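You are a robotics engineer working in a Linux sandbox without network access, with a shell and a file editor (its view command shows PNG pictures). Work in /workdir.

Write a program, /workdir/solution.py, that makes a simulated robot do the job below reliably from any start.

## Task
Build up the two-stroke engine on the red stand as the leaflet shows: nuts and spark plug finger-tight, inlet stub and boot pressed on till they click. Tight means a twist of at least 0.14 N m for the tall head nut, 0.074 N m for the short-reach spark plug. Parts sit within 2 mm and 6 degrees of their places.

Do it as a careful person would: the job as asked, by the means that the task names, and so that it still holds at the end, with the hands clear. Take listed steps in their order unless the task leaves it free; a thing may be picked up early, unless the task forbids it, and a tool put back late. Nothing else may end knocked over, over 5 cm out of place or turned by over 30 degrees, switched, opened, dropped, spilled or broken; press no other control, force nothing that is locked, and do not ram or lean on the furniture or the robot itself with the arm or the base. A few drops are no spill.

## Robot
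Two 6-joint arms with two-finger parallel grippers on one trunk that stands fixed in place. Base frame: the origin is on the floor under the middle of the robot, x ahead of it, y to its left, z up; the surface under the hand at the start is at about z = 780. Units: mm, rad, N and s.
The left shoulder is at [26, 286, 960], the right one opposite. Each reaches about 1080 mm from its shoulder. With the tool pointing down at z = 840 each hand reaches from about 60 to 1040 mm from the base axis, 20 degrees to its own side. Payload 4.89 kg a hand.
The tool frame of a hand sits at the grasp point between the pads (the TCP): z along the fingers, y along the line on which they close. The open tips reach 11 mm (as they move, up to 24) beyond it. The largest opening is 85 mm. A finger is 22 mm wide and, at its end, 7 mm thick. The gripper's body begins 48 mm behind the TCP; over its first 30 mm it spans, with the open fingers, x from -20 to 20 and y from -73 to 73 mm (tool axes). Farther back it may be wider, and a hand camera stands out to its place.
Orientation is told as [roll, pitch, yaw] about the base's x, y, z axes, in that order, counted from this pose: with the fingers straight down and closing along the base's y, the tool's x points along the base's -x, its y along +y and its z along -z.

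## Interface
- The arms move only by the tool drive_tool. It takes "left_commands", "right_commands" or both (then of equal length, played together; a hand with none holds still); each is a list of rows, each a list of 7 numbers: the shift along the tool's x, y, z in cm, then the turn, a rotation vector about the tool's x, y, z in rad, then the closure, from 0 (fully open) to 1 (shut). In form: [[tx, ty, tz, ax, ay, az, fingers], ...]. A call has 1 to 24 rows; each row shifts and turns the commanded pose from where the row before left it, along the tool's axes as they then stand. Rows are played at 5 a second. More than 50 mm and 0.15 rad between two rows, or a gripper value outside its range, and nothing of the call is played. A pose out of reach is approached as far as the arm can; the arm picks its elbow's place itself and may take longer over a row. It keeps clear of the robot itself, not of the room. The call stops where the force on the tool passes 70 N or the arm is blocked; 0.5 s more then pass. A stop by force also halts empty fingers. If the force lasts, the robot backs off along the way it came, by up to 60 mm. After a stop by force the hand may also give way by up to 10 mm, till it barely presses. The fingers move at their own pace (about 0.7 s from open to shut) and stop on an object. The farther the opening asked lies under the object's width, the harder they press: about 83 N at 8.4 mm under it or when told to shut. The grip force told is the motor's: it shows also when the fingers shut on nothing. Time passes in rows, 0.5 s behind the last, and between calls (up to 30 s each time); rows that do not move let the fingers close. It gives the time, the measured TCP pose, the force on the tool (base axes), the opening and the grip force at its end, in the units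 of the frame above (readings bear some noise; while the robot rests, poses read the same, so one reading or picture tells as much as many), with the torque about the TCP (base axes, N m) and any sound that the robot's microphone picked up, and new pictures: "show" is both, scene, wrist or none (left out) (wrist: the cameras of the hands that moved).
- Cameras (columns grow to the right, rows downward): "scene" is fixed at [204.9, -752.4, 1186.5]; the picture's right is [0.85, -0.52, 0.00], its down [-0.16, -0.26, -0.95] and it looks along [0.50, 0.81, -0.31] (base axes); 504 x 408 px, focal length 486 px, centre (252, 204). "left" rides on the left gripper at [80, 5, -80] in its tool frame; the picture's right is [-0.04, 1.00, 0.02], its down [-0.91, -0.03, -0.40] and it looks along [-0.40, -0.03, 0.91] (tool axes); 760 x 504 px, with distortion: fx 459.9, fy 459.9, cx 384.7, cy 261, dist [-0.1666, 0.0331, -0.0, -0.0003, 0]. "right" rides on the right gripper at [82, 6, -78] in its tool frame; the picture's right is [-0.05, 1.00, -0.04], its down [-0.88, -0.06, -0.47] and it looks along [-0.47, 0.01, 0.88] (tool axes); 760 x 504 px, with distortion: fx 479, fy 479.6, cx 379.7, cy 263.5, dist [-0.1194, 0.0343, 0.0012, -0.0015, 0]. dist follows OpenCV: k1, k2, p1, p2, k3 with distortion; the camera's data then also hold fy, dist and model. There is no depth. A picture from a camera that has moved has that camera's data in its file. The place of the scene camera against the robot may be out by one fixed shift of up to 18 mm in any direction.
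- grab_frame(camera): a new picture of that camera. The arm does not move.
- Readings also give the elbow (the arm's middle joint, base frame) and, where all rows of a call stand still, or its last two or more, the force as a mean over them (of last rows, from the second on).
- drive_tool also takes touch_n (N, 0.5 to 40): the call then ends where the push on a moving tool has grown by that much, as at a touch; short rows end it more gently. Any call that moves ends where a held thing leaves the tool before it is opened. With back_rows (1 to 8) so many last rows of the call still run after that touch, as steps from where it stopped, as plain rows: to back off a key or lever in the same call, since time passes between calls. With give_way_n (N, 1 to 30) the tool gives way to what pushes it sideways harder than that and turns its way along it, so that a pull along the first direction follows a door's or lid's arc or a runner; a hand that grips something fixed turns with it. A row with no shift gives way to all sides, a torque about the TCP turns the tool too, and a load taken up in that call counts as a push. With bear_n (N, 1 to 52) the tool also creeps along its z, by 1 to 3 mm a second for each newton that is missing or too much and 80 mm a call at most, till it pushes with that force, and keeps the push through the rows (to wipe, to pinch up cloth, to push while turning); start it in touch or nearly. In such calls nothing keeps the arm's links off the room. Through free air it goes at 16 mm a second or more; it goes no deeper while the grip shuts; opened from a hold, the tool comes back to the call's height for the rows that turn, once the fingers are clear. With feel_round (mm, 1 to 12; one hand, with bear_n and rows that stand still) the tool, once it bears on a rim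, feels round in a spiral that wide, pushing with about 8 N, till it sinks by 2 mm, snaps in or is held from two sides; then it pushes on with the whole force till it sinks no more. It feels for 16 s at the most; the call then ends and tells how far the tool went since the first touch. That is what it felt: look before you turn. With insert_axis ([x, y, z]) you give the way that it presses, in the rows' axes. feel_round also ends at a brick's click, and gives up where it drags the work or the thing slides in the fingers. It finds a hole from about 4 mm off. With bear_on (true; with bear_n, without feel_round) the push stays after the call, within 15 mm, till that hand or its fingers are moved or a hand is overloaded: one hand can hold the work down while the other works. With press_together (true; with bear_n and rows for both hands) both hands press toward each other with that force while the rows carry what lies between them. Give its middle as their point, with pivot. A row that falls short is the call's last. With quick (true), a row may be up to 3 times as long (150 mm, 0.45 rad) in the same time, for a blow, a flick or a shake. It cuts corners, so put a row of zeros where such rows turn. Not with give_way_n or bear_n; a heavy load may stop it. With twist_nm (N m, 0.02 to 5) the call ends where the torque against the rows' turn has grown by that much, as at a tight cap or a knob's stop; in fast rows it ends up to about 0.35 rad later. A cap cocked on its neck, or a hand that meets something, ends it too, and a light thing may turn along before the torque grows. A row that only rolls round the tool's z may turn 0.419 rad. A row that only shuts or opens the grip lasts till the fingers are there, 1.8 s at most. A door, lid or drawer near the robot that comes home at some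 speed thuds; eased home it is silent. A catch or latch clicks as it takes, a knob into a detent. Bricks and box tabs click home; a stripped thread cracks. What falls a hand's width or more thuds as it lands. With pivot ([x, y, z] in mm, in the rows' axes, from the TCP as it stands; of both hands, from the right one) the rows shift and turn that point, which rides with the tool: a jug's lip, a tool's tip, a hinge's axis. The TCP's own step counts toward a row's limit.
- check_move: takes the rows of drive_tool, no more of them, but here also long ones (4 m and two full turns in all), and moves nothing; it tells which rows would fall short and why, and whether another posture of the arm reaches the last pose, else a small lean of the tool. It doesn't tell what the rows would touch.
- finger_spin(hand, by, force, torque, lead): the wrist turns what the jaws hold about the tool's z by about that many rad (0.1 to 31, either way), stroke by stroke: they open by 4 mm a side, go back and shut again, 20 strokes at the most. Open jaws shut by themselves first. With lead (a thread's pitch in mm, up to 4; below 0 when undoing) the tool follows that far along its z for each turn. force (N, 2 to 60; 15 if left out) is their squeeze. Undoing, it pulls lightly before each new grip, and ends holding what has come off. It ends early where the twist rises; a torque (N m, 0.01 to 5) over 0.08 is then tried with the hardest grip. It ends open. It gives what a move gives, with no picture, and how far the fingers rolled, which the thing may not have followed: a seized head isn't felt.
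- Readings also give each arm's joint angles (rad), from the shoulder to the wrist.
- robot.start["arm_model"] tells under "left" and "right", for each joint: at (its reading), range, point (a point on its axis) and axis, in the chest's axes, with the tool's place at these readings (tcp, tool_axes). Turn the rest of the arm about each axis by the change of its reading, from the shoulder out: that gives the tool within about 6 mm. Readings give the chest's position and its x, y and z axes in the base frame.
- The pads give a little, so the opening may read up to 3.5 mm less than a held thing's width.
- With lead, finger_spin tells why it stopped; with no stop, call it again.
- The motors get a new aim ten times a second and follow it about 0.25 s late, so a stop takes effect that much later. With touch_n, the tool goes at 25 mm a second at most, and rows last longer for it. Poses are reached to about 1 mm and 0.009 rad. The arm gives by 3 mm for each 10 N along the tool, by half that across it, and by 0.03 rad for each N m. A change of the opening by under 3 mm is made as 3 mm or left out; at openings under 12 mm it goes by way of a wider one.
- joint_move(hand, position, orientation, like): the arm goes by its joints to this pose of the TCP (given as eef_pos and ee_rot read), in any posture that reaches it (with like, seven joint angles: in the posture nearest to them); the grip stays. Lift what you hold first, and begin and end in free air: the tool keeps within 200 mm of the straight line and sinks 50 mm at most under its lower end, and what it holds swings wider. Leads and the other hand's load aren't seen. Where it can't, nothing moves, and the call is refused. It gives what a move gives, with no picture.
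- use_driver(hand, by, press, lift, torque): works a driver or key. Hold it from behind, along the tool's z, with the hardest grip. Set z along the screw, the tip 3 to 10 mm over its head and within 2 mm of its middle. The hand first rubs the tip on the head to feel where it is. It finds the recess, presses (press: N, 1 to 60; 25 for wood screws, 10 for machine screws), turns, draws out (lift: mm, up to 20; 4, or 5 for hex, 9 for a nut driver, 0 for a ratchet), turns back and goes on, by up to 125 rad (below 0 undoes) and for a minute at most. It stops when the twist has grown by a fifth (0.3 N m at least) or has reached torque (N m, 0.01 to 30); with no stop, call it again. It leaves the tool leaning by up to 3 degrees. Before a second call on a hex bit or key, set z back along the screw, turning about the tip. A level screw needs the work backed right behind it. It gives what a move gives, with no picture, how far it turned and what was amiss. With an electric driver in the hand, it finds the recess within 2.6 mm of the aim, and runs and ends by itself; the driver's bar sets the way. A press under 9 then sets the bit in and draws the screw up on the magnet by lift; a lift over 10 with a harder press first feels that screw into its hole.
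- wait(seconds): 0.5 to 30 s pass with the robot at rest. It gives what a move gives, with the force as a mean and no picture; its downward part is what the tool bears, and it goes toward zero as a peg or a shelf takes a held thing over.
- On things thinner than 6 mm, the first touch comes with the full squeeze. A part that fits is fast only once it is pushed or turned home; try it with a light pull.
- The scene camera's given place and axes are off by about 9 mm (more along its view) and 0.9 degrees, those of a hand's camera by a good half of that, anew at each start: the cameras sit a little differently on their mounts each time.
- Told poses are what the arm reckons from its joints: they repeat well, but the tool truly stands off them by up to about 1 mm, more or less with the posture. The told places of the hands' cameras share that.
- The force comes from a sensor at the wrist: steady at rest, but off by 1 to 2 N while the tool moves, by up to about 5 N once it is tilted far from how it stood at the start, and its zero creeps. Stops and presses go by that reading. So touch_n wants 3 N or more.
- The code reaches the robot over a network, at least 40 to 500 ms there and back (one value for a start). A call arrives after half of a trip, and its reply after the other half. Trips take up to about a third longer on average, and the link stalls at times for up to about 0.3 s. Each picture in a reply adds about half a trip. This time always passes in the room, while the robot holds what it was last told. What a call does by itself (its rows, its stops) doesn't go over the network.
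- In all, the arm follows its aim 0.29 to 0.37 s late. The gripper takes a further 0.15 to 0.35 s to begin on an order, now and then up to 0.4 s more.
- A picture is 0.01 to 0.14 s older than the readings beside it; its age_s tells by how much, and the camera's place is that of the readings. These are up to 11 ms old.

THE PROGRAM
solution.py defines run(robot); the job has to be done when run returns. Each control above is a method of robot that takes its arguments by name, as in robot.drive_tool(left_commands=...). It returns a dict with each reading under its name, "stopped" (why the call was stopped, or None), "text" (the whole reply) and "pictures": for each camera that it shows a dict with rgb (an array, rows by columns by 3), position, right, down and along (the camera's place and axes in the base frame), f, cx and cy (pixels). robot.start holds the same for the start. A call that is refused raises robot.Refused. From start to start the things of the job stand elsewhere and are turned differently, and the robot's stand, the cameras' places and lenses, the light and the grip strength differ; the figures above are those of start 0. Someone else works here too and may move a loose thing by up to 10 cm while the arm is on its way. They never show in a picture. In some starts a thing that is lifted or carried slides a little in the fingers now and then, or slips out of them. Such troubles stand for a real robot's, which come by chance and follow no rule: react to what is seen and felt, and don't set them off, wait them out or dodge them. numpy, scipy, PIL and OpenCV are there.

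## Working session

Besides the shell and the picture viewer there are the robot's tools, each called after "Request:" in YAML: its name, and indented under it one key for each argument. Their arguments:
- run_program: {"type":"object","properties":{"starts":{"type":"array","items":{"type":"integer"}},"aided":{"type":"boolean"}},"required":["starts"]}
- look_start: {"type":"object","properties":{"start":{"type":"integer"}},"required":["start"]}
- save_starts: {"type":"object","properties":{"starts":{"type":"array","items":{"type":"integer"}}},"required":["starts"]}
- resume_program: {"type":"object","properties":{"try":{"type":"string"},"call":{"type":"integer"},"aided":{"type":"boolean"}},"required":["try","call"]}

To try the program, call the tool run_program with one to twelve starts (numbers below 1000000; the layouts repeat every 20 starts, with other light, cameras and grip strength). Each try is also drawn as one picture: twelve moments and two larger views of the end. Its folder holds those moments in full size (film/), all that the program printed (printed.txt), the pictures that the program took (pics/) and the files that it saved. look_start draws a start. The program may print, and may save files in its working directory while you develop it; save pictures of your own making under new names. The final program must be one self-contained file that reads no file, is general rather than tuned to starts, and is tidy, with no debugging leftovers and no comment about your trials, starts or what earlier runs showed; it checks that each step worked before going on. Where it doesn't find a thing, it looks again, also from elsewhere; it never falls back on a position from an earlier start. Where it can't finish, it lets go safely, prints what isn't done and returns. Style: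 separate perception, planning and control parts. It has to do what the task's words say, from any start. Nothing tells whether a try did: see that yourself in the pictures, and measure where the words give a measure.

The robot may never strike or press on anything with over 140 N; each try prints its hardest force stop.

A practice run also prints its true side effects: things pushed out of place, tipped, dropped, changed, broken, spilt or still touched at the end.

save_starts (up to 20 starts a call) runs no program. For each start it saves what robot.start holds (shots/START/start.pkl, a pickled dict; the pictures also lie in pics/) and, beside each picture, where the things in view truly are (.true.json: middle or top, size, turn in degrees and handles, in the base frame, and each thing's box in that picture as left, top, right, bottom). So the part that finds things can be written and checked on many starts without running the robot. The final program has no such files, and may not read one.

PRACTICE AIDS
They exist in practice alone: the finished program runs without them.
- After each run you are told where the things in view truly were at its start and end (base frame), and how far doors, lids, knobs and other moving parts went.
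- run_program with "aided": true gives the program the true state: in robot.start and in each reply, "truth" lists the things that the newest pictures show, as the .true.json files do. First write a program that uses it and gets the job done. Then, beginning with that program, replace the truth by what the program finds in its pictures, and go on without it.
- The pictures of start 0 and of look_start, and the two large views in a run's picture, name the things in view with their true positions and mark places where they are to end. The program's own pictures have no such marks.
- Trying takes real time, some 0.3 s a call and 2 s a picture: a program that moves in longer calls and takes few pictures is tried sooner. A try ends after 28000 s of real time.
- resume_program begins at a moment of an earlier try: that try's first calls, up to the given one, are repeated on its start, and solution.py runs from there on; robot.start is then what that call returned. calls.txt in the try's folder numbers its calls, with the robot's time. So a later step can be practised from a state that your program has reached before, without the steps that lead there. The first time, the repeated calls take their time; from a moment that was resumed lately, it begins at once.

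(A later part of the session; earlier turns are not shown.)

```bash
cd /workdir && cat src/i_hands.py
```

```text
# =====================================================================================
# Control: handling the parts
# =====================================================================================

RUBBER = (STUB, BOOT)
STROKE = 5.2                    # turn of the wrist in one stroke
SPIN_GRIPS = {NUT: (13.0, 9.0), PLUG: (12.4, 41.0)}   # width, and height of the fingertips over the part's foot


class Moved(Setback):
    """The thing no longer lies as it did."""


@dataclass
class Load:
    """A thing in the fingers."""
    thing: Thing                # as it lay before
    grasp: Grasp
    origin: Pose                # of the tool, as it was gripped
    squeeze: float

    @property
    def points(self):
        return self.grasp.held(self.thing.kind.shape.skin)


class Fitter(Scout):
    def __init__(self, robot):
        super().__init__(robot)
        self.load = None
        self.astray = None      # a thing that has got away, as it was last known

    def holds_load(self):
        return bool(self.load) and self.arm.squeeze > min(3.0, 0.4 * self.load.squeeze) and not self.arm.emptied

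    def confirm(self, thing):
        """The thing as it looks from straight above."""
        for view in self.look(thing.middle, 150 + 2 * thing.kind.radius, STRAIGHT_DOWN, 1):
            seen = look_again(thing, view, self.bench.bodies([]))
            if seen.sureness > 0.9:
                return seen
        self.bench.doubt(thing)
        self.astray = thing
        raise Moved(f"the {thing.kind.name} is gone from its place")

    def sight(self, thing, grasp):
        """Takes a last look at the thing from just above it. Returns where to grip it, and how deep that lies."""
        arm, bench, kind = self.arm, self.bench, thing.kind
        planned, covers = grasp.tool_at(thing.pose), bench.bodies([])
        depth = bench.relief(thing.middle, 1.0).rise(arm_points(arm.linkage, planned, grasp.width), 6)
        arm.asked_width = grasp.opening
        self.go(planned.shifted(UP * (depth + 14)))
        view = arm.picture()
        seen = look_again(thing, view, covers) if shown(thing, [view], covers) > 0.5 else replace(thing, score=0.0)
        if seen.sureness < 0.7:
            seen = self.confirm(thing)
            arm.asked_width = grasp.opening
            self.go(planned.shifted(UP * (depth + 14)))
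        tool, thing.pose = following(planned, thing, seen), seen.pose
        if norm(tool.p - planned.p) > 4 or norm(turn_vector(tool.R.T @ planned.R)) > 0.3:
            raise Moved(f"the {kind.name} has moved")
        return tool, depth

    def take(self, thing, grasp):
        arm, kind = self.arm, thing.kind
        tool, depth = self.sight(thing, grasp)
        arm.settle(tool.shifted(UP * (depth + 3)))
        for _ in range(3):
            if arm.pose.p[2] > tool.p[2] + 0.5:
                arm.move(tool, 4.0, touch_n=4)
        if arm.pose.p[2] > tool.p[2] + 2:
            raise Setback(f"the fingers don't get down to the {kind.name}")
        if grasp.grip.scraping:
            arm.press(6)
        if kind not in SQUEEZE or grasp.grip.scraping:
            arm.grip_lightly(grasp.width, 5.0 if kind in SQUEEZE else 2.0)
        else:
            arm.grip(grasp.width - SQUEEZE[kind])
        if kind in RUBBER:
            arm.drive(arm.still(8))     # it gives at first, and springs back
        self.lift(thing, grasp, depth + 15)

    def lift(self, thing, grasp, by):
        """Lifts the thing on which the fingers have closed."""
        arm, kind = self.arm, thing.kind
        self.bench.loose.remove(thing)
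        if arm.squeeze < 1 or abs(arm.width - grasp.width) > (7 if kind in RUBBER else 3.2):
            self.astray = thing
            raise Setback(f"the fingers missed the {kind.name}")
        held = rolled_like(kind, arm.pose.inverse() @ thing.pose, grasp.held)
        held.p[1] = grasp.held.p[1]
        self.load, arm.emptied = Load(thing, replace(grasp, held=held), arm.pose, arm.squeeze), False
        arm.rise(by, 8.0)
        self.look_in_hand()

    def fish_out(self, thing):
        """Takes a thing out of the tray's nest, which has room for one finger only, and sets it down in the open."""
        arm, bench, helper = self.arm, self.bench, self.arms["left"]
        thing.pose = self.confirm(thing).pose
        nest = bench.boards[TRAY].pose @ NEST
        way = nest.R[:, 1] * np.sign((thing.middle - nest.p) @ nest.R[:, 1])
        behind = np.min((thing.skin - nest.p) @ way) - 2
        opening = (NEST_ROOM[1] + NEST_WALL) * nest.scale + 2.5 - behind
        place = nest.p + way * (behind + opening / 2) + UP * tip_reach(opening)
        tool = min((Pose(place, tool_axes(heading(way) + yaw)) for yaw in (ACROSS, -ACROSS)), key=arm.linkage.strain)
        high = tool.shifted(UP * 150)
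        poses = arm.linkage.between(arm.linkage.parked, high, 40) + arm.linkage.between(high, tool, 40)
        brace = bracing(bench, helper.linkage, place, way, np.vstack([arm_points(arm.linkage, p, opening) for p in poses]))
        if not brace:
            raise Setback("there is no room to hold the tray down")
        with self.holding_down(helper, brace):
            arm.asked_width = opening
            self.go(high)
            arm.move(tool.shifted(UP * 60))
            slid = bench.follow_nest(arm.picture())
            thing.pose = slid @ thing.pose
            self.drag_up(thing, slid @ tool, slid.R @ way, NEST_DEPTH * nest.scale)
        spot = bench.free_spots(thing, 1)[0][0]
        rest = resting(thing.kind, thing.pose.R, nest.scale).shifted(spot)
        self.put_down(self.load.origin.shifted(rest.p - thing.pose.p), rest)

    @contextmanager
    def holding_down(self, helper, pose):
        """Has the other hand bear down in this pose for the while."""
        arm, helper.asked_width = self.arm, 0.0
        try:
            self.use(helper.side)
            self.go(pose.shifted(UP * 25))
            helper.settle(pose.shifted(UP * 15))
            helper.move(pose.shifted(-UP * 8), 4.0, touch_n=5)
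            helper.press(45, bear_on=True)
            self.arm = arm
            yield
        finally:
            self.arm.rise(110)
            self.use(helper.side)
            helper.rise(20, 2.0)
            self.use(arm.side)

    def drag_up(self, thing, tool, way, depth):
        """With one finger behind the thing and one beyond the wall: drags it up the wall, and closes on it.

        The hand leans a little toward the wall, so that the thing lies along the pad. Near the top it leans back,
        so that the outer finger is over the wall before the thing can tip."""
        arm, width = self.arm, np.ptp(thing.skin @ way)
        tip = -(UP * tip_reach(arm.width) + way * arm.width / 2) @ tool.R

        def leaning(angle, shift):
            R = turn(np.cross(UP, way) * angle) @ tool.R
            return Pose(arm.pose(tip) + shift - R @ tip, R)

        arm.settle(tool.shifted(UP * (depth + 12)))
        arm.move(tool.shifted(-UP * 3), 3.0, touch_n=6)
        if arm.pose.p[2] > tool.p[2] + 3:
            raise Setback(f"the finger does not get behind the {thing.kind.name}")
        floor = arm.pose(tip)[2]
        arm.move(leaning(0.07, UP * 2.2))
        arm.move(arm.pose.shifted(way * 16), 1.0, touch_n=5)
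        arm.move(arm.pose.shifted(way * 3), 2.0)
        arm.rise(floor + depth - 4 - arm.pose(tip)[2], 1.6)
        arm.move(leaning(-0.3, UP * (floor + depth - 3.5 - arm.pose(tip)[2])))
        arm.grip(width - SQUEEZE[thing.kind])
        arm.move(leaning(0.0, way * 6 + UP * 14), 5.0)
        thing.pose = thing.pose.shifted(way * ((arm.pose.p - thing.middle) @ way) + UP * (arm.pose(tip)[2] - floor - 6))
        grip = Grip(max(arm.width, width) / thing.pose.scale, 0, 0, 0, 0, 0)
        self.lift(thing, Grasp(grip, arm.pose.inverse() @ thing.pose, 0), 20)

    def look_in_hand(self):
        """Sees how the load sits in the fingers now. Returns the picture."""
        arm, load = self.arm, self.load
        if not self.holds_load():
            raise Setback(f"the {load.thing.kind.name} slipped out")
        view = arm.picture()
        seen = in_fingers(load.thing.kind, load.grasp.held, arm.pose, load.origin.R.T, view, self.bench.covers())
        if seen.sureness > 0.7 and load.thing.kind is not BOOT:
            load.grasp.held = seen.pose
        return view

    def let_go(self, rise):
        self.arm.grip(self.load.grasp.width + 7)
        self.load = None
        self.arm.rise(rise)

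    def put_down(self, tool, rest):
        """Sets the load down gently with the hand in one pose, so that it comes to rest in the other."""
        arm, load = self.arm, self.load
        self.go(tool.shifted(UP * 32), load.points)
        arm.settle(tool.shifted(UP * 24))
        if not arm.move(tool.shifted(-UP * 6), 4.0, touch_n=4):
            raise Setback(f"there is nothing to set the {load.thing.kind.name} on")
        self.bench.loose.append(Thing(load.thing.kind, rest))
        self.let_go(30)

    def put_on(self, step, placing):
        """Carries the load over its seat, lines it up by sight, lowers it and lets go."""
        arm, bench, load = self.arm, self.bench, self.load
        turned = Pose(UP * step.rests, bench.engine.R.T @ placing.part.R)
        meets = (step.meets - step.rests) * bench.engine.scale
        for attempt in range(3):
            self.go(load.grasp.tool_at(bench.seat(step) @ turned).shifted(UP * (meets + 14)), load.points)
            view = self.look_in_hand()
            covers = [(step.kind.shape, arm.pose @ load.grasp.held)]
            bench.follow_engine([view], bench.seat(step)(UP * step.meets), covers, 1.0 if attempt else 0.3)
            home = load.grasp.tool_at(bench.seat(step) @ turned)
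            arm.settle(home.shifted(UP * (meets + 2.5)))
            height = self.lower(step, home, meets, placing.fall)
            if step.kind is WASHER and self.holds_load():
                self.look_in_hand()
                height = (arm.pose @ load.grasp.held).p[2] - bench.seat(step).p[2]
            if not self.holds_load():
                raise Setback(f"the {step.kind.name} slipped out")
            if height < max(min(meets - 1.8, placing.fall + 5), 1.6):
                return self.let_go(meets - height + 25)
            arm.rise(meets + 8 - height, 8.0)
        raise Setback(f"the {step.kind.name} does not go on")

    def lower(self, step, home, meets, fall):
        """Lowers the load toward the tool's home pose, feeling past what is in the way. Returns the height left."""
        arm = self.arm

        def height():
            return arm.pose.p[2] - home.p[2]

        for _ in range(12):
            entering = height() > meets - 4
            end = max(fall - 1, meets - 6) if entering else fall - 1
            stopped = arm.rise(end - height(), 2.0 if entering else 5.0, touch_n=4.5)
            before = height()
            if before < fall + 1 or before < min(fall + 3, meets - 2.5) or not self.holds_load():
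                break
            if stopped:
                arm.press(8)
                if height() > before - 1:
                    arm.press(8, feel_round=3.5)
                if height() > before - 1 and before < meets - 5:
                    arm.press(25)
                if height() > before - 1:
                    break
        if step.kind is BASE_GASKET:
            arm.rise(1.5)
            arm.jiggle(1.3)     # its corners tend to catch on the dowels
        elif step.pushed and fall < 1 and height() < 5 and self.holds_load():
            arm.press(step.pushed)
        return height()

    def press_on(self, step, height):
        """Presses the part home with the fingertips, from this height over its seat."""
        arm, seat = self.arm, self.bench.seat(step)
        grasp = Planner(self.bench, step, arm.linkage).pressing()
        if not grasp:
            raise Setback(f"there is no room to press on the {step.kind.name}")
        tool = grasp.tool_at(seat)
        above = max(height, step.meets - step.kind.height) * seat.scale + 6
        arm.asked_width = grasp.width
        self.go(tool.shifted(UP * (above + 4)))
        arm.settle(tool.shifted(UP * above))
        arm.move(tool.shifted(-UP * 3), 5.0, touch_n=5)
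        for force in (20, 38, 52) if step.clicks else (step.pushed or 8,):
            if not (step.clicks and arm.clicked) and arm.pose.p[2] > tool.p[2] - 6:
                arm.press(force)
        if step.clicks and not arm.clicked and arm.pose.p[2] > tool.p[2] - 6:
            arm.move(tool.shifted(-UP * 19), 2.0)
        self.go(tool.shifted(UP * (above + 10)))
        if step.clicks and not arm.clicked:
            raise Setback(f"the {step.kind.name} did not click")

    def screw_home(self, step, height):
        """Runs the part down its thread from this height over its seat, and tightens it."""
        arm, seat = self.arm, self.bench.seat(step)
        width, tips, height = np.multiply([*SPIN_GRIPS[step.kind], height], seat.scale)
        place = seat.p + UP * (tips + tip_reach(width))
        wound_back = Pose(place, arm.linkage.neutral(place, -UP)[0] @ turn_z(-STROKE / 2))
        arm.asked_width = width + 8
        self.go(wound_back.shifted(UP * (height + step.kind.height - tips + 12)))
        arm.settle(wound_back.shifted(UP * (height + step.kind.height - tips + 5)))
        if arm.move(wound_back.shifted(UP * height), 4.0, touch_n=6):
            raise Setback(f"the fingers don't get round the {step.kind.name}")
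        for _ in range(14):
            arm.settle(wound_back.shifted(UP * height))
            arm.grip(width - 5)
            if arm.squeeze < 3:
                raise Setback(f"the {step.kind.name} is not on its thread")
            snug = arm.roll(STROKE, step.pitch, twist_nm=0.12)
            arm.grip(width + 7)
            turned = arm.linkage.roll(arm.pose) + STROKE / 2
            height = max(0.0, height - step.pitch * turned / (2 * np.pi))
            arm.roll(STROKE / 2 - turned if snug else -turned)
            if snug and arm.tighten(step.pitch, step.torque):
                return arm.rise(step.kind.height - tips + 15)
            if snug:
                arm.roll(-STROKE / 2 - arm.linkage.roll(arm.pose))
        raise Setback(f"the {step.kind.name} does not get tight")

    def free_hand(self):
        """After a setback: lifts the hand clear, and puts back what it still holds."""
        arm = self.arm
        if self.holds_load():
            with suppress(Setback):
                arm.rise(15, 8.0)
                return self.put_down(self.load.origin, self.load.thing.pose)
        if self.load:
            self.astray, self.load = Thing(self.load.thing.kind, arm.pose @ self.load.grasp.held), None
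        arm.grip(arm.width + 8)
        arm.rise(25, 10.0)
```

```bash
cd /workdir && cat src/j_job.py src/h_looks.py
```

```text
# =====================================================================================
# The job
# =====================================================================================

def bring_part(fitter, step, failed):
    """Takes one part of the step's kind to its seat, if need be by way of a free spot."""
    bench = fitter.bench
    for _ in range(10):
        astray, fitter.astray = fitter.astray, None
        if astray:
            fitter.seek(astray.kind, [(astray.middle, 200)])
        if not bench.of_kind(step.kind):
            if not fitter.seek(step.kind, fitter.haunts(step.kind)):
                raise Unfinished(f"the {step.kind.name} is not found")
        planner = Planner(bench, step, fitter.arm.linkage, failed)
        transfer = planner.choose()
        if not transfer.thing and bench.nested(step.kind):
            try:
                fitter.fish_out(bench.nested(step.kind))
            except Setback as setback:
                print(f"  {setback}")
                fitter.free_hand()
            fitter.survey_tray(bench.boards[TRAY].pose.p)
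            continue
        if not transfer.thing:
            for thing in bench.of_kind(step.kind):
                bench.doubt(thing)
            raise Setback(f"the fingers cannot get at the {step.kind.name}")
        failed.append(transfer.grasp.grip)
        try:
            fitter.take(transfer.thing, transfer.grasp)
        except Moved as news:
            print(f"  {news}")
        failed.pop()
        if fitter.load and transfer.to_seat:
            return fitter.put_on(step, planner.placing(fitter.load.grasp) or transfer.placing)
        if fitter.load:
            fitter.put_down(fitter.load.grasp.tool_at(transfer.placing.part), transfer.placing.part)
    raise Setback(f"the {step.kind.name} could not be taken")


def carry_out(fitter, step):
    """Does one step of the leaflet, and sees that the part sits as it should."""
    bench = fitter.bench
    fitter.use("right" if step.kind in SMALL_PARTS else "left")
    fitter.arm.clicked = False
    offset, failed = None, []       # the part's pose relative to its seat, once it is seen there
    for _ in range(6):
        redone = placed = offset is not None
        fastened = False
        try:
            if not placed:
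                bring_part(fitter, step, failed)
                placed = True
            if step.pitch:
                fitter.screw_home(step, offset.p[2] if redone else step.rests)
            elif step.clicks or redone:
                fitter.press_on(step, offset.p[2] if redone else step.meets)
            fastened = True
        except Setback as setback:
            print(f"  {setback}")
            fitter.free_hand()
        offset = fitter.inspect(step, placed)
        if offset is None:
            fitter.astray = Thing(step.kind, bench.seat(step)) if placed else fitter.astray
            continue
        fitter.astray = None
        if offset.p[2] < (step.slack if redone else 1.7) and (fastened or not (step.clicks or step.pitch)):
            bench.fitted[step] = bench.engine.inverse() @ bench.seat(step) @ offset
            return
    raise Unfinished(f"the {step.kind.name} does not get onto its seat")


def run(robot):
    fitter = Fitter(robot)
    try:
        fitter.survey()
        for step in STEPS:
            carry_out(fitter, step)
            print(f"{step.kind.name}: on")
    except (Unfinished, Setback, robot.Refused) as reason:
        left = [step.kind.name for step in STEPS if not fitter.bench or step not in fitter.bench.fitted]
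        print(f"Stopped: {reason}. Not done: {', '.join(left)}.")
        fitter.free_hand()
    with suppress(Setback):
        fitter.park()
# =====================================================================================
# Control: getting about and looking
# =====================================================================================

ROUND_ENGINE = [(-1.3, 0.2), (0, 0.65), (0, -0.4), (1.3, 0.2), (0.6, 0.5), (0, 0.15), (-0.6, 0.5), (-0.9, 0.8), (0.9, 0.8)]
FROM_ABOVE = [(1.4, -0.1), (0, 0.2), (0, -0.9), (-1.4, -0.1), (-0.7, 0.1), (0.7, 0.1), (0, -0.3), (0, 0.5)]
CLOSE_PAIR = [(-0.7, 0.15), (0.7, 0.15), (0.6, 0.5), (-0.6, 0.5), (0, 0.6)]
STRAIGHT_DOWN = [(0, -0.45), (1.4, -0.45), (-1.4, -0.45), (2.6, -0.45), (0, 0)]
ROUND_BARREL = [(0, -0.55), (0, -0.95), (1.6, 0.0), (0, 0.2), (-1.6, 0.0), (-0.8, 0.1), (0.8, 0.1), (2.4, 0.0)]
SMALL_PARTS = (REED, STUB, DOWEL, WASHER, NUT, PLUG, BOOT)
LARGE_PARTS = (BASE_GASKET, BARREL, HEAD_GASKET, HEAD)
TABLE_Z = 780.0                 # roughly; only for aiming the first pictures
RACK_SIDE = (-30, 260, 0)       # likewise: the large parts lie to the left of the engine, the small ones to its right


class Unfinished(Exception):
    """The job cannot go on."""


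class Scout:
    """Moves one hand at a time over the bench, and keeps what is known of the bench up to date."""

    def __init__(self, robot):
        self.arms = {side: Arm(robot, side) for side in ("left", "right")}
        self.arm, self.bench = self.arms["left"], None

    def use(self, side):
        """Goes on with this hand, with the other one out of its way."""
        if self.arm.side != side:
            self.park()
            self.arm = self.arms[side]

    def park(self):
        self.go(self.arm.linkage.parked)

    def go(self, goal, carried=np.zeros((0, 3))):
        """Moves the hand over all that is in the way. `carried` are points on its load, in the tool's frame."""
        arm = self.arm
        for _ in range(3):
            way = route(arm.linkage, self.relief(), arm.pose, goal, arm.asked_width, carried)
            stopped = arm.swing(way, 32 if len(carried) else 45)
            if stopped and (len(carried) and arm.emptied or "left the tool" not in stopped):
                raise Setback(stopped)
            if norm(goal.p - arm.pose.p) < 8:
                return
        raise Setback("the hand does not get to its place")

    def relief(self):
        """The heights of all that is known to stand about; before anything is known, a safe level."""
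        return self.bench.relief(self.bench.engine.p, 2.0) if self.bench else Relief(TABLE_Z + 240, [], np.zeros(3), 2.0, cells=2)

    def look(self, target, distance, angles, count):
        """Pictures of the target from the first so many of these angles that the hand can get to."""
        arm, relief, views = self.arm, self.relief(), []
        arm.asked_width = OPEN
        for pose in viewpoints(arm.linkage, relief, arm.camera, target, distance, angles):
            with suppress(Setback):
                self.go(pose)
                views.append(arm.picture())
            if len(views) == count:
                break
        return views

    def look_over(self, centre, reach=220):
        """Pictures from four sides of the bench round a centre."""
        return self.look(at_height(centre, self.bench.engine.p[2]), reach * self.arm.focal / 305, FROM_ABOVE, 4)

    def survey(self):
        """Calibrates both hands' cameras and finds the engine, the boards and the parts."""
        self.survey_right()
        self.survey_left()

    def survey_right(self):
        self.use("right")
        rough, far_view = self.seek_engine()
        engine_views = self.look(rough(UP * 90), 310, ROUND_ENGINE, 5)
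        calibrate([far_view] + engine_views)
        self.bench = bench = Bench(find_engine(rough, engine_views).pose)
        tray, tray_views = self.seek_tray()
        tray_views += self.look_over(tray.pose.p)
        calibrate([far_view] + engine_views + tray_views)
        engine = find_engine(bench.engine, engine_views)
        if engine.sureness < 0.9:
            raise Unfinished("the engine is not seen clearly")
        bench.engine = engine.pose
        self.survey_tray(tray.pose.p, tray_views)

    def survey_tray(self, centre, views=None):
        """Finds the tray and the small parts that are still wanted, afresh."""
        bench, views = self.bench, views or self.look_over(centre)
        bench.boards[TRAY] = bench.find_tray(centre, 72, views)
        bench.loose = [thing for thing in bench.loose if thing.kind not in SMALL_PARTS]
        wanted = Counter(step.kind for step in STEPS if step.kind in SMALL_PARTS and step not in bench.fitted)
        self.note([thing for thing in bench.search(wanted, centre, 210, views) if thing.sureness > 0.87])

    def survey_left(self):
        self.use("left")
        bench = self.bench
        centre = bench.engine.p + RACK_SIDE
        views = self.look(centre, 0.95 * self.arm.focal, [(0, -0.3), (0, 0), (0, 0.3)], 1) + self.look_over(centre)
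        calibrate(views + self.look(bench.engine(UP * 90), 310, ROUND_ENGINE, 4))
        self.note([thing for thing in bench.search(Counter(LARGE_PARTS), centre, (260, 190), views) if thing.sureness > 1])

    def note(self, things):
        """Adds newly found things to what is known of the bench."""
        self.bench.loose += things
        if RACK not in self.bench.boards and {BASE_GASKET, HEAD_GASKET} <= {thing.kind for thing in self.bench.loose}:
            self.bench.place_rack()
        for thing in things:
            if thing.kind is BARREL:
                self.seek_exhaust(thing)

    def seek_exhaust(self, barrel):
        """Looks at the barrel from more and more sides, till it is plain which way round it stands."""
        views = []
        for angles in ROUND_BARREL:
            views += self.look(barrel.middle, 270, [angles], 1)
            barrel.pose, lead = exhaust_side(barrel, views)
            if lead > 40:
                return

    def seek_engine(self):
        for x, y in ((600, 0), (450, 0), (750, 0), (600, -200), (600, 200)):
            for view in self.look(np.array([x, y, TABLE_Z]), 540, [(-0.5, 0.1), (0, 0.35)], 1):
                engine = spot_engine(view, TABLE_Z)
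                if engine.sureness > 0.95:
                    return engine.pose, view
        raise Unfinished("the engine is not found")

    def seek_tray(self):
        for shift in ((-40, -260, 0), (-160, -260, 0), (80, -260, 0), (-40, -420, 0)):
            centre = self.bench.engine.p + shift
            views = self.look(centre, 0.95 * self.arm.focal, [(0, -0.3), (0, 0), (0, 0.3)], 1)
            tray = views and self.bench.find_tray(centre, 150, views)
            if tray and tray.sureness > 1:
                return tray, views
        raise Unfinished("the tray is not found")

    def haunts(self, kind):
        """Where to look for a thing of this kind, as centres and reaches: its board first, then farther afield."""
        tray, engine = self.bench.boards[TRAY].pose.p, self.bench.engine.p
        home = tray if kind in SMALL_PARTS else engine + RACK_SIDE
        corners = np.array([(-1, -1, 0), (1, -1, 0), (1, 1, 0), (-1, 1, 0)])
        return ([(home, 220), (engine, 220)] + [(home + 65 * corner, 150) for corner in corners]
                + [(middle + 150 * corner, 220) for middle in (home, engine) for corner in corners])

    def seek(self, kind, haunts):
        """Looks for one more thing of a kind in each of these places in turn. Returns whether it is found."""
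        best = Thing(kind, self.bench.engine)
        for tried, (centre, reach) in enumerate(haunts):
            views = self.look_over(centre, reach)
            best = best_of([best, *(views and self.bench.search({kind: 1}, centre, reach, views))])
            if best.sureness > 0.95 - 0.02 * tried:
                self.note([best])
                return True
        return False

    def inspect(self, step, expected):
        """Looks at the step's seat. Returns the part's pose relative to the seat, or None if it isn't there."""
        bench = self.bench
        target = bench.seat(step)(UP * step.kind.height)
        views = self.look(target, 200, CLOSE_PAIR, 2)
        if not views:
            raise Unfinished(f"the seat of the {step.kind.name} cannot be seen")
        bench.follow_engine(views, target, [(step.kind.shape, bench.seat(step))])
        seen = bench.on_seat(step, views)
        return bench.seat(step).inverse() @ seen.pose if seen.sureness > (0.65 if expected else 1.02) else None
```

```bash
cd /workdir && cat src/e_search.py src/e_world.py
```

```text
# =====================================================================================
# Perception: finding things
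# =====================================================================================

def grid(centre, reach, step):
    """Level places in a rectangle round the centre."""
    xs, ys = (np.arange(-(r // step), r // step + 1) * step for r in np.broadcast_to(reach, 2))
    return centre + np.stack(np.meshgrid(xs, ys, [0.0]), -1).reshape(-1, 3)


def resting(kind, R, scale, perch=0.0):
    """The pose in which a thing, turned so, rests on level ground with its middle over the origin."""
    pose = Pose(-R @ kind.middle * scale, R, scale)
    return pose.shifted(UP * (perch * scale - pose(kind.shape.skin)[:, 2].min()))


def stances(kind, scale):
    """All the ways in which a thing may stand or lie."""
    poses = []
    for tilt in np.radians(kind.tilts):
        sector = 2 * np.pi if tilt else 2 * np.pi / kind.folds if kind.folds else 0.0
        count = max(1, round(sector * (kind.height / 2 if tilt else kind.radius) / (1.5 * kind.step)))
        for perch in kind.perches:
            poses += [resting(kind, turn_z(sector * k / count) @ turn_y(tilt), scale, perch) for k in range(count)]
    return poses


def in_sight(places, view, covers):
    """At which of the places the view would show a small thing."""
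    inside = view.sees(view.project(places))
    inside[inside] = ~covered(places[inside] + UP * 6, view, covers)
    return inside


def busiest(kind, places, views, share, covers=()):
    """That share of the places at which the pictures show the most edges."""
    total, seen = np.zeros(len(places)), np.full(len(places), 0.3)
    for view in views:
        pixels, inside = view.project(places + kind.middle), in_sight(places, view, covers)
        size = int(max(2 * kind.radius, kind.height) * view.focal[0] / norm(places.mean(0) - view.pose.p)) + 3
        total += np.sqrt(np.abs(sample(cv2.blur(norm(view.edges) ** 2, (size, size)), pixels))) * inside
        seen += inside
    return places[np.argsort(-total / seen)[:max(5000, int(share * len(places)))]]


def sweep(shape, poses, places, views, step, count, covers=()):
    """Tries every pose at every place, and returns the best few, no two of them close together."""
    scores = np.zeros((len(places), len(poses)))
    seen = np.full(len(places), 0.7)
    tiles = np.unique((places[:, :2] - places[:, :2].min(0)) // 130, axis=0, return_inverse=True)[1].ravel()
    for view in views:
        grain = view.grain(round(max(1.0, 0.6 * step * view.focal[0] / norm(places.mean(0) - view.pose.p)), 1))
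        inside = in_sight(places, view, covers)
        seen += inside
        for tile in np.unique(tiles[inside]):
            members = np.flatnonzero(inside & (tiles == tile))
            middle = places[members].mean(0)
            for k, pose in enumerate(poses):
                points, tangents = shape.outline_from(pose.inverse()(view.pose.p - middle), shape.detail)
                points, ahead = pose(points), pose(points + tangents)
                angles = 2 * heading((view.project(middle + ahead) - view.project(middle + points)).T)
                found = sample(grain, view.project(places[members, None] + points))
                scores[members, k] -= (found[..., 0] @ np.cos(angles) + found[..., 1] @ np.sin(angles)) / len(points)
    best, rating = scores.argmax(1), scores.max(1) / seen
    found = []
    while len(found) < count and rating.max() > 0:
        k = rating.argmax()
        found.append(poses[best[k]].shifted(places[k]))
        rating[norm(places - places[k]) < 2.5 * step] = 0
    return found


def rated(kind, pose, views, covers=()):
    return Thing(kind, pose, support(kind.shape, pose, views, covers) * likeness(kind, pose, views, covers))


def best_of(things):
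    return max(things, key=lambda thing: thing.score)


def rolled(kind, pose):
    """The pose, and for a hexagon also the one that has corners where the first has flats."""
    return [pose @ Pose(np.zeros(3), turn_z(np.radians(twist))) for twist in (0, *kind.twists * (not kind.folds))]


def rolled_like(kind, pose, other):
    """The pose; but for a thing that may be rolled any way about its axis, rolled as in the other pose."""
    return pose if kind.folds else replace(pose, R=turn_between(other.axis, pose.axis) @ other.R)


def refine(kind, guess, views, covers=(), rise=2.0, tilt=0.05, reaches=(8, 5, 3, 2, 2)):
    """The thing that the pictures show near the guessed pose."""
    doubt = leeway((4, 4, rise), (tilt, tilt, 0.2))
    return rated(kind, fit(kind.shape, guess, views, doubt, covers, reaches), views, covers)


def right_way_round(thing, views, covers=(), **how):
    """Chooses among the poses in which the thing would look nearly the same."""
    kind = thing.kind
    lying = bool(abs(thing.pose.axis[2]) < 0.7)
    for across, angles in ((True, (-20, 20) * lying), (True, (180,) * kind.two_ended), (False, kind.twists)):
        pose = thing.pose
        hinge = pose.axis if not across else unit(np.cross(UP, pose.axis)) if lying else pose.R[:, 1]
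        guesses = [nudged(pose, np.r_[0, 0, 0, hinge * angle, 0], kind.middle) for angle in np.radians(angles)]
        thing = best_of([thing] + [refine(kind, guess, views, covers, **how) for guess in guesses])
    return thing


def grounded(thing, ground_z, views, covers):
    """The thing at rest on level ground, unless the pictures clearly show it otherwise."""
    kind, pose = thing.kind, thing.pose
    tilt = min(np.radians(kind.tilts), key=lambda tilt: abs(tilt - pose.tilt))
    R = turn(unit(np.cross(UP, pose.axis)) * (tilt - pose.tilt)) @ pose.R
    rest = resting(kind, R, pose.scale).shifted(at_height(thing.middle, ground_z))
    level = refine(kind, rest, views, covers, rise=0.02, tilt=0.001)
    if kind.height > 20 or abs(rest(kind.middle)[2] - thing.middle[2]) > 3:
        level = refine(kind, Pose(thing.middle - R @ kind.middle * pose.scale, R, pose.scale), views, covers, tilt=0.0)
    return level if level.score > 0.88 * thing.score else thing


def polished(thing, views, covers):
    """The thing after a finer search round about, which sets a fit right that has latched onto the wrong edges."""
    kind = thing.kind
    poses = [Pose(UP * z, turn_z(yaw)) @ thing.pose.shifted(-thing.middle)
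             for z in (-6, -3, 0, 3, 6) for yaw in (-0.12, -0.06, 0, 0.06, 0.12)]
    guesses = sweep(kind.shape, poses, grid(thing.middle, 9, 1.5), views, 2, 3)
    return best_of([thing] + [refine(kind, guess, views, covers, reaches=(3, 2, 2, 2)) for guess in guesses])


def tipped(thing, views, covers):
    """The thing after a search among the poses in which it would lean on something."""
    kind = thing.kind
    leans = [turn(turn_z(k * np.pi / 4)[:, 0] * tilt) for k in range(8) for tilt in (0.2, 0.4, 0.65)]
    poses = [Pose(UP * z, lean @ turn_z(yaw)) @ thing.pose.shifted(-thing.middle)
             for lean in leans for yaw in (-0.5, -0.25, 0, 0.25, 0.5) for z in (-6, 2, 10)]
    guesses = sweep(kind.shape, poses, grid(thing.middle, 3 * kind.step, kind.step), views, kind.step, 2)
    leaning = best_of([thing] + [refine(kind, guess, views, covers, 4.0, 0.15, (12, 9, 6, 4, 3, 2, 2)) for guess in guesses])
    return right_way_round(polished(leaning, views, covers), views, covers)


def candidates(kind, places, views, scale, count, covers=()):
    """The likeliest things of a kind that rest at any of these places."""
    places, many = busiest(kind, places, views, 0.3, covers), 6 * count + round(500 / kind.radius)
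    guesses = sweep(kind.shape, stances(kind, scale), places, views, kind.step, many, covers)
    things = sorted((refine(kind, guess, views, covers) for guess in guesses), key=lambda thing: -thing.score)
    things = [right_way_round(thing, views, covers) for thing in things[:count + 1 + round(16 / kind.radius + 0.5)]]
    return [right_way_round(polished(thing, views, covers), views, covers) for thing in things]


def overlap(one, other):
    """Whether the two things would have to share some space."""
    def within(a, b):
        core = a.pose(a.kind.middle + 0.7 * (a.kind.shape.skin - a.kind.middle))
        return np.mean(b.kind.shape.distance(b.pose.inverse()(core)) < -1) > 0.35
    return within(one, other) or within(other, one) or (one.kind is other.kind and norm(one.middle - other.middle) < 8)


def shown(thing, views, covers):
    """The share of the thing's edges that other bodies leave in sight."""
    return len(edge_scores(thing.kind.shape, thing.pose, views, covers)) / len(edge_scores(thing.kind.shape, thing.pose, views))


def credited(thing, ground, views, covers, doubted):
    """The thing, scored lower where it would be mostly hidden, sunk, afloat, or where a close look has found nothing."""
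    sunk, afloat = ground.rise(thing.skin, -8) > 3, ground.rise(thing.skin, 4) < -4 - max(thing.kind.perches)
    doubts = sunk + afloat + sum(overlap(thing, other) for other in doubted)
    return replace(thing, score=thing.score * min(1.0, 0.4 + shown(thing, views, covers)) * 0.7 ** doubts)


def pick_out(wanted, seen, known):
    """The surest of the things seen, up to so many of each kind, leaving out those known already."""
    found = []
    for thing in sorted(seen, key=lambda thing: -thing.sureness):
        room = sum(other.kind is thing.kind for other in found) < wanted[thing.kind]
        if room and not any(overlap(thing, other) for other in [*found, *known]):
            found.append(thing)
    return found


def look_again(thing, view, covers):
    """The thing as one close picture shows it, if it has stayed within a finger's breadth of where it was."""
    kind, pose = thing.kind, thing.pose
    variants = rolled(kind, pose)
    rocking = 0.03 * (len(variants) > 1)
    doubt = leeway((3, 3, 0.0), (rocking, rocking, 0.2 * bool(kind.folds or rocking or pose.tilt > 0.3)))
    centred = [variant.shifted(-thing.middle) for variant in variants]
    guesses = variants + sweep(kind.shape, centred, grid(thing.middle, 12, 1), [view], 1, 4)
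    poses = [fit(kind.shape, guess, [view], doubt, covers, (10, 7, 5, 3, 2, 2)) for guess in guesses]
    seen = best_of(rated(kind, pose, [view], covers) for pose in poses)
    if kind.two_ended and abs(pose.axis[2]) < 0.15:
        swapped = nudged(seen.pose, np.r_[0, 0, 0, UP * np.pi, 0], kind.middle)
        other = rated(kind, fit(kind.shape, swapped, [view], doubt, covers), [view], covers)
        return other if other.score > 1.1 * seen.score else seen
    return seen


def exhaust_side(barrel, views):
    """The barrel's pose among the four that differ only in where the exhaust is, and how clearly it wins."""
    exhaust = BARREL.shape.near(np.array([0, -75, 37]), 33)
    poses = [barrel.pose @ Pose(np.zeros(3), turn_z(k * np.pi / 2)) for k in range(4)]
    evidence = np.array([np.sum(edge_scores(exhaust, pose, views) - 0.3) for pose in poses])
    second, first = np.sort(evidence)[-2:]
    return poses[evidence.argmax()], min(2 * first, first - second)


def in_fingers(kind, held, tool, upright, view, covers):
    """The thing in the fingers, in the tool's frame. `upright` are the room's axes in that frame as it was gripped.

    One picture tells little of its distance, so it counts as turned or slid only where that fits much better."""
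    def best_fit(shift, spin, slides=((0, 0, 0),)):
        doubt = block_diag(shift, guess.R * (spin, spin, 0.04 if kind.folds else 0.3), 0)
        guesses = [pose.shifted(slide) for pose in rolled(kind, guess) for slide in slides]
        poses = [fit(kind.shape, pose, [view], doubt, covers, (10, 7, 5, 3, 2, 2)) for pose in guesses]
        return best_of(rated(kind, pose, [view], covers) for pose in poses)

    guess = tool @ held
    snug, sway = tool.R @ upright * (0.6, 0.6, 0.01), 1 / kind.radius
    options = [best_fit(snug, 0.001), best_fit(snug, sway)]
    strayed = [0.25 * max(0.0, norm(thing.middle - guess(kind.middle)) - 1) for thing in options]
    for way in (tool.axis, -UP):
        options.append(best_fit(kind.radius / 30 * np.eye(3) + 3 * np.outer(way, way), sway, np.outer((0, -6, 6, 12), way)))
    handicaps = np.array([strayed[0], strayed[1] + 0.2, 0.45, 0.45]) * (0.3 if kind.folds else 1)
    best = options[np.argmax([thing.score for thing in options] / (1 + handicaps))]
    return replace(best, pose=rolled_like(kind, tool.inverse() @ best.pose, held))


# =====================================================================================
# Perception: what is known of the bench
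# =====================================================================================

def spot_engine(view, table_z):
    """The engine, roughly, in one picture from afar."""
    places = busiest(CRANKCASE, grid(view.on_level([view.centre], table_z)[0], 280, 9), [view], 0.5)
    guesses = sweep(CRANKCASE.shape, stances(CRANKCASE, 1.0), places, [view], 9, 6)
    return measure_engine(guesses, [view], 0)


def measure_engine(guesses, views, rise):
    doubt = leeway((9, 9, rise), (0, 0, 0.2), 0.05)
    poses = [fit(CRANKCASE.shape, guess, views, doubt, (), (12, 9, 6, 4, 3, 2, 2), np.zeros(3)) for guess in guesses]
    return best_of(Thing(CRANKCASE, pose, support(CRANKCASE.shape, pose, views)) for pose in poses)


def find_engine(rough, views):
    """The engine's place and size, from calibrated views and a rough pose."""
    poses = [Pose(UP * z, rough.R, size) for size in (0.95, 1.0, 1.05) for z in range(-24, 25, 6)]
    engine = measure_engine(sweep(CRANKCASE.shape, poses, grid(rough.p, 48, 6), views, 6, 3), views, 9)
    return measure_engine(turned_about(engine.pose, engine.pose.p, 4), views, 9)   # deck and studs are square


class Bench:
    """The engine with the parts put on it so far, the two boards, and the parts that still lie about."""

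    def __init__(self, engine):
        self.engine = engine                    # its pose; the origin is on the table
        self.fitted = {}                        # for each step done, the part's pose in the engine's frame
        self.boards = {}
        self.loose = []
        self.doubted = []                       # things that a close look did not bear out

    def of_kind(self, kind):
        return [thing for thing in self.loose if thing.kind is kind]

    def engine_shape(self):
        shape = Shape().join(CRANKCASE.shape)
        for step, pose in self.fitted.items():
            shape.join(step.kind.shape, pose)
        return shape

    def covers(self):
        return [(self.engine_shape(), self.engine)]

    def bodies(self, things):
        return self.covers() + [(thing.kind.shape, thing.pose) for thing in [*self.boards.values(), *things]]

    def relief(self, centre, cell, *without):
        bodies = self.bodies(thing for thing in self.loose if thing not in without)
        known = np.vstack([[(0, -700, 0), (0, 700, 0)]] + [pose(shape.corners[0]) for shape, pose in bodies])
        return Relief(self.engine.p[2], bodies, centre, cell, known)

    def seat(self, step):
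        """The pose in which the step's part belongs."""
        foot = np.array(step.seat, float)
        for done, pose in self.fitted.items():
            if done.kind is step.on:
                foot[:2] = pose(UP * (foot[2] + step.meets - pose.p[2]))[:2]
        return self.engine @ Pose(foot)

    def follow_engine(self, views, about, covers=(), shift=4.0):
        """Corrects the engine's pose by what the pictures show of it round a point. Returns how well it then fits."""
        about = self.engine.inverse()(about)
        shape = self.engine_shape().near(about, 110)
        doubt = leeway((shift, shift, 0.0), (0, 0, shift / 100))
        guesses, reaches = [self.engine], (4, 3, 2, 2)
        if shift > 1:
            middle = at_height(self.engine(about), self.engine.p[2] + 100)
            turned = [Pose(np.zeros(3), turn_z(yaw)) @ self.engine.shifted(-middle) for yaw in (-0.06, 0, 0.06)]
            guesses, reaches = guesses + sweep(shape, turned, grid(middle, 21, 3), views, 3, 2), (9, 6, 4, 3, 2, 2)
        poses = [fit(shape, guess, views, doubt, covers, reaches, about) for guess in guesses]
        scores = [support(shape, pose, views, covers) for pose in poses]
        if max(scores) > 0.25:
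            self.engine = poses[np.argmax(scores)]
        return max(scores)

    def follow_nest(self, view):
        """Corrects the tray's pose by what a picture shows of its nest. Returns how it has slid."""
        tray, before = self.boards[TRAY], self.boards[TRAY].pose
        tray.pose = fit(TRAY.shape.near(NEST.p, 45), before, [view], leeway((2, 2, 0), (0, 0, 0.02)), (), (9, 6, 4, 3, 2))
        return tray.pose @ before.inverse()

    def on_seat(self, step, views):
        """The part that the pictures show on the step's seat, or on the way down to it."""
        kind, seat, covers = step.kind, self.seat(step), self.covers()
        doubt = leeway((1, 1, 3), (0.02, 0.02, 0.03 if kind.folds else 0.3))
        best = Thing(kind, seat)
        for z in np.arange(0, step.meets, 3):
            if z < 8 or best.sureness < 1:
                guesses = rolled(kind, seat @ Pose(UP * z))
                poses = [fit(kind.shape, guess, views, doubt, covers, (4, 3, 2, 2)) for guess in guesses]
                best = best_of([best] + [rated(kind, pose, views, covers) for pose in poses])
        return best

    def search(self, wanted, centre, reach, views):
        """Finds things that rest on the table, the tray or the engine, or across a low edge."""
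        covers = self.covers() + [(TRAY.shape, self.boards[TRAY].pose)]
        ground = Relief(self.engine.p[2], covers, centre, 2.0, cells=400)
        fitted = [Thing(step.kind, self.engine @ pose) for step, pose in self.fitted.items()]
        known = [*self.loose, *self.boards.values(), *fitted, Thing(CRANKCASE, self.engine)]
        known += [Thing(WASHER, self.seat(step)) for step in STEPS if step.kind is WASHER]   # bare seats look alike

        def places_for(kind):
            places = grid(at_height(centre, 0), reach, kind.step)
            for thing in known:
                if thing.kind is kind:
                    places = places[norm((places - thing.middle)[:, :2]) > 8]
            low, high = ground.heights(places, -6), ground.heights(places, 20)
            edge = (high - low > 4) & (high - low < 18)
            levels = np.r_[ground.heights(places), high[edge], (low + high)[edge] / 2]
            return np.vstack([places, places[edge], places[edge]]) + np.outer(levels, UP)

        seen = [grounded(thing, ground.heights(thing.middle[None])[0], views, covers) for kind, count in wanted.items()
                for thing in candidates(kind, places_for(kind), views, self.engine.scale, count, covers)]
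        return pick_out(wanted, [credited(thing, ground, views, covers, self.doubted) for thing in seen], known)

    def find_tray(self, centre, reach, views):
        places = grid(at_height(centre, self.engine.p[2]), reach, TRAY.step)
        guesses = sweep(TRAY.shape, stances(TRAY, self.engine.scale), places, views, TRAY.step, 8)
        level = dict(rise=0.0, tilt=0.0)
        return best_of(right_way_round(refine(TRAY, guess, views, **level), views, **level) for guess in guesses)

    def place_rack(self):
        """The rack lies under the two gaskets."""
        base, head = (self.of_kind(kind)[0].pose.p for kind in (BASE_GASKET, HEAD_GASKET))
        scale = self.engine.scale
        self.boards[RACK] = Thing(RACK, Pose(base - UP * RACK.height * scale, turn_z(heading(base - head)), scale))

    def doubt(self, thing):
        """Forgets a thing that was not to be had where it was seen."""
        self.loose.remove(thing)
        self.doubted.append(thing)

    def nested(self, kind):
        """The thing of this kind that lies in the tray's nest, if any."""
        to_nest = (self.boards[TRAY].pose @ NEST).inverse()
        return next((thing for thing in self.of_kind(kind) if all(np.abs(to_nest(thing.middle)[:2]) < NEST_ROOM)), None)

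    def free_perches(self, thing):
        """The raised places from which a flat thing can be taken by its edges, each with what it costs."""
        board, spots = PERCHES[thing.kind]
        others = [other.middle for other in self.loose if other is not thing]
        spots = self.boards[board].pose(spots) if board in self.boards else []
        return [(spot, min(k, 1.5)) for k, spot in enumerate(spots) if all(norm(spot - at) > 20 for at in others)]

    def free_spots(self, without, count):
        """Places on and beside the tray where a thing can be put down, each with how crowded it is."""
        tray = self.boards[TRAY].pose
        relief = self.relief(tray.p, 2.0, without)
        spots = tray(grid(np.array([40.0, 0.0, 0.0]), (140, 100), 10))
        spots[:, 2] = relief.heights(spots)
        spots = spots[(relief.heights(spots, 14) - relief.heights(spots, -14) < 0.5) & (spots[:, 2] < tray.p[2] + 11)]
        room = sum(relief.heights(spots, r) - relief.heights(spots, -min(r, 32)) < 0.5 for r in (20, 26, 32, 40, 50))
        crowding, found = 0.4 * (5 - room) + norm(spots - without.middle) / 1000, []
        for k in np.argsort(crowding):
            if len(found) < count and all(norm(spots[k] - spot) > 35 for spot, _ in found):
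                found.append((spots[k], crowding[k]))
        return found
```

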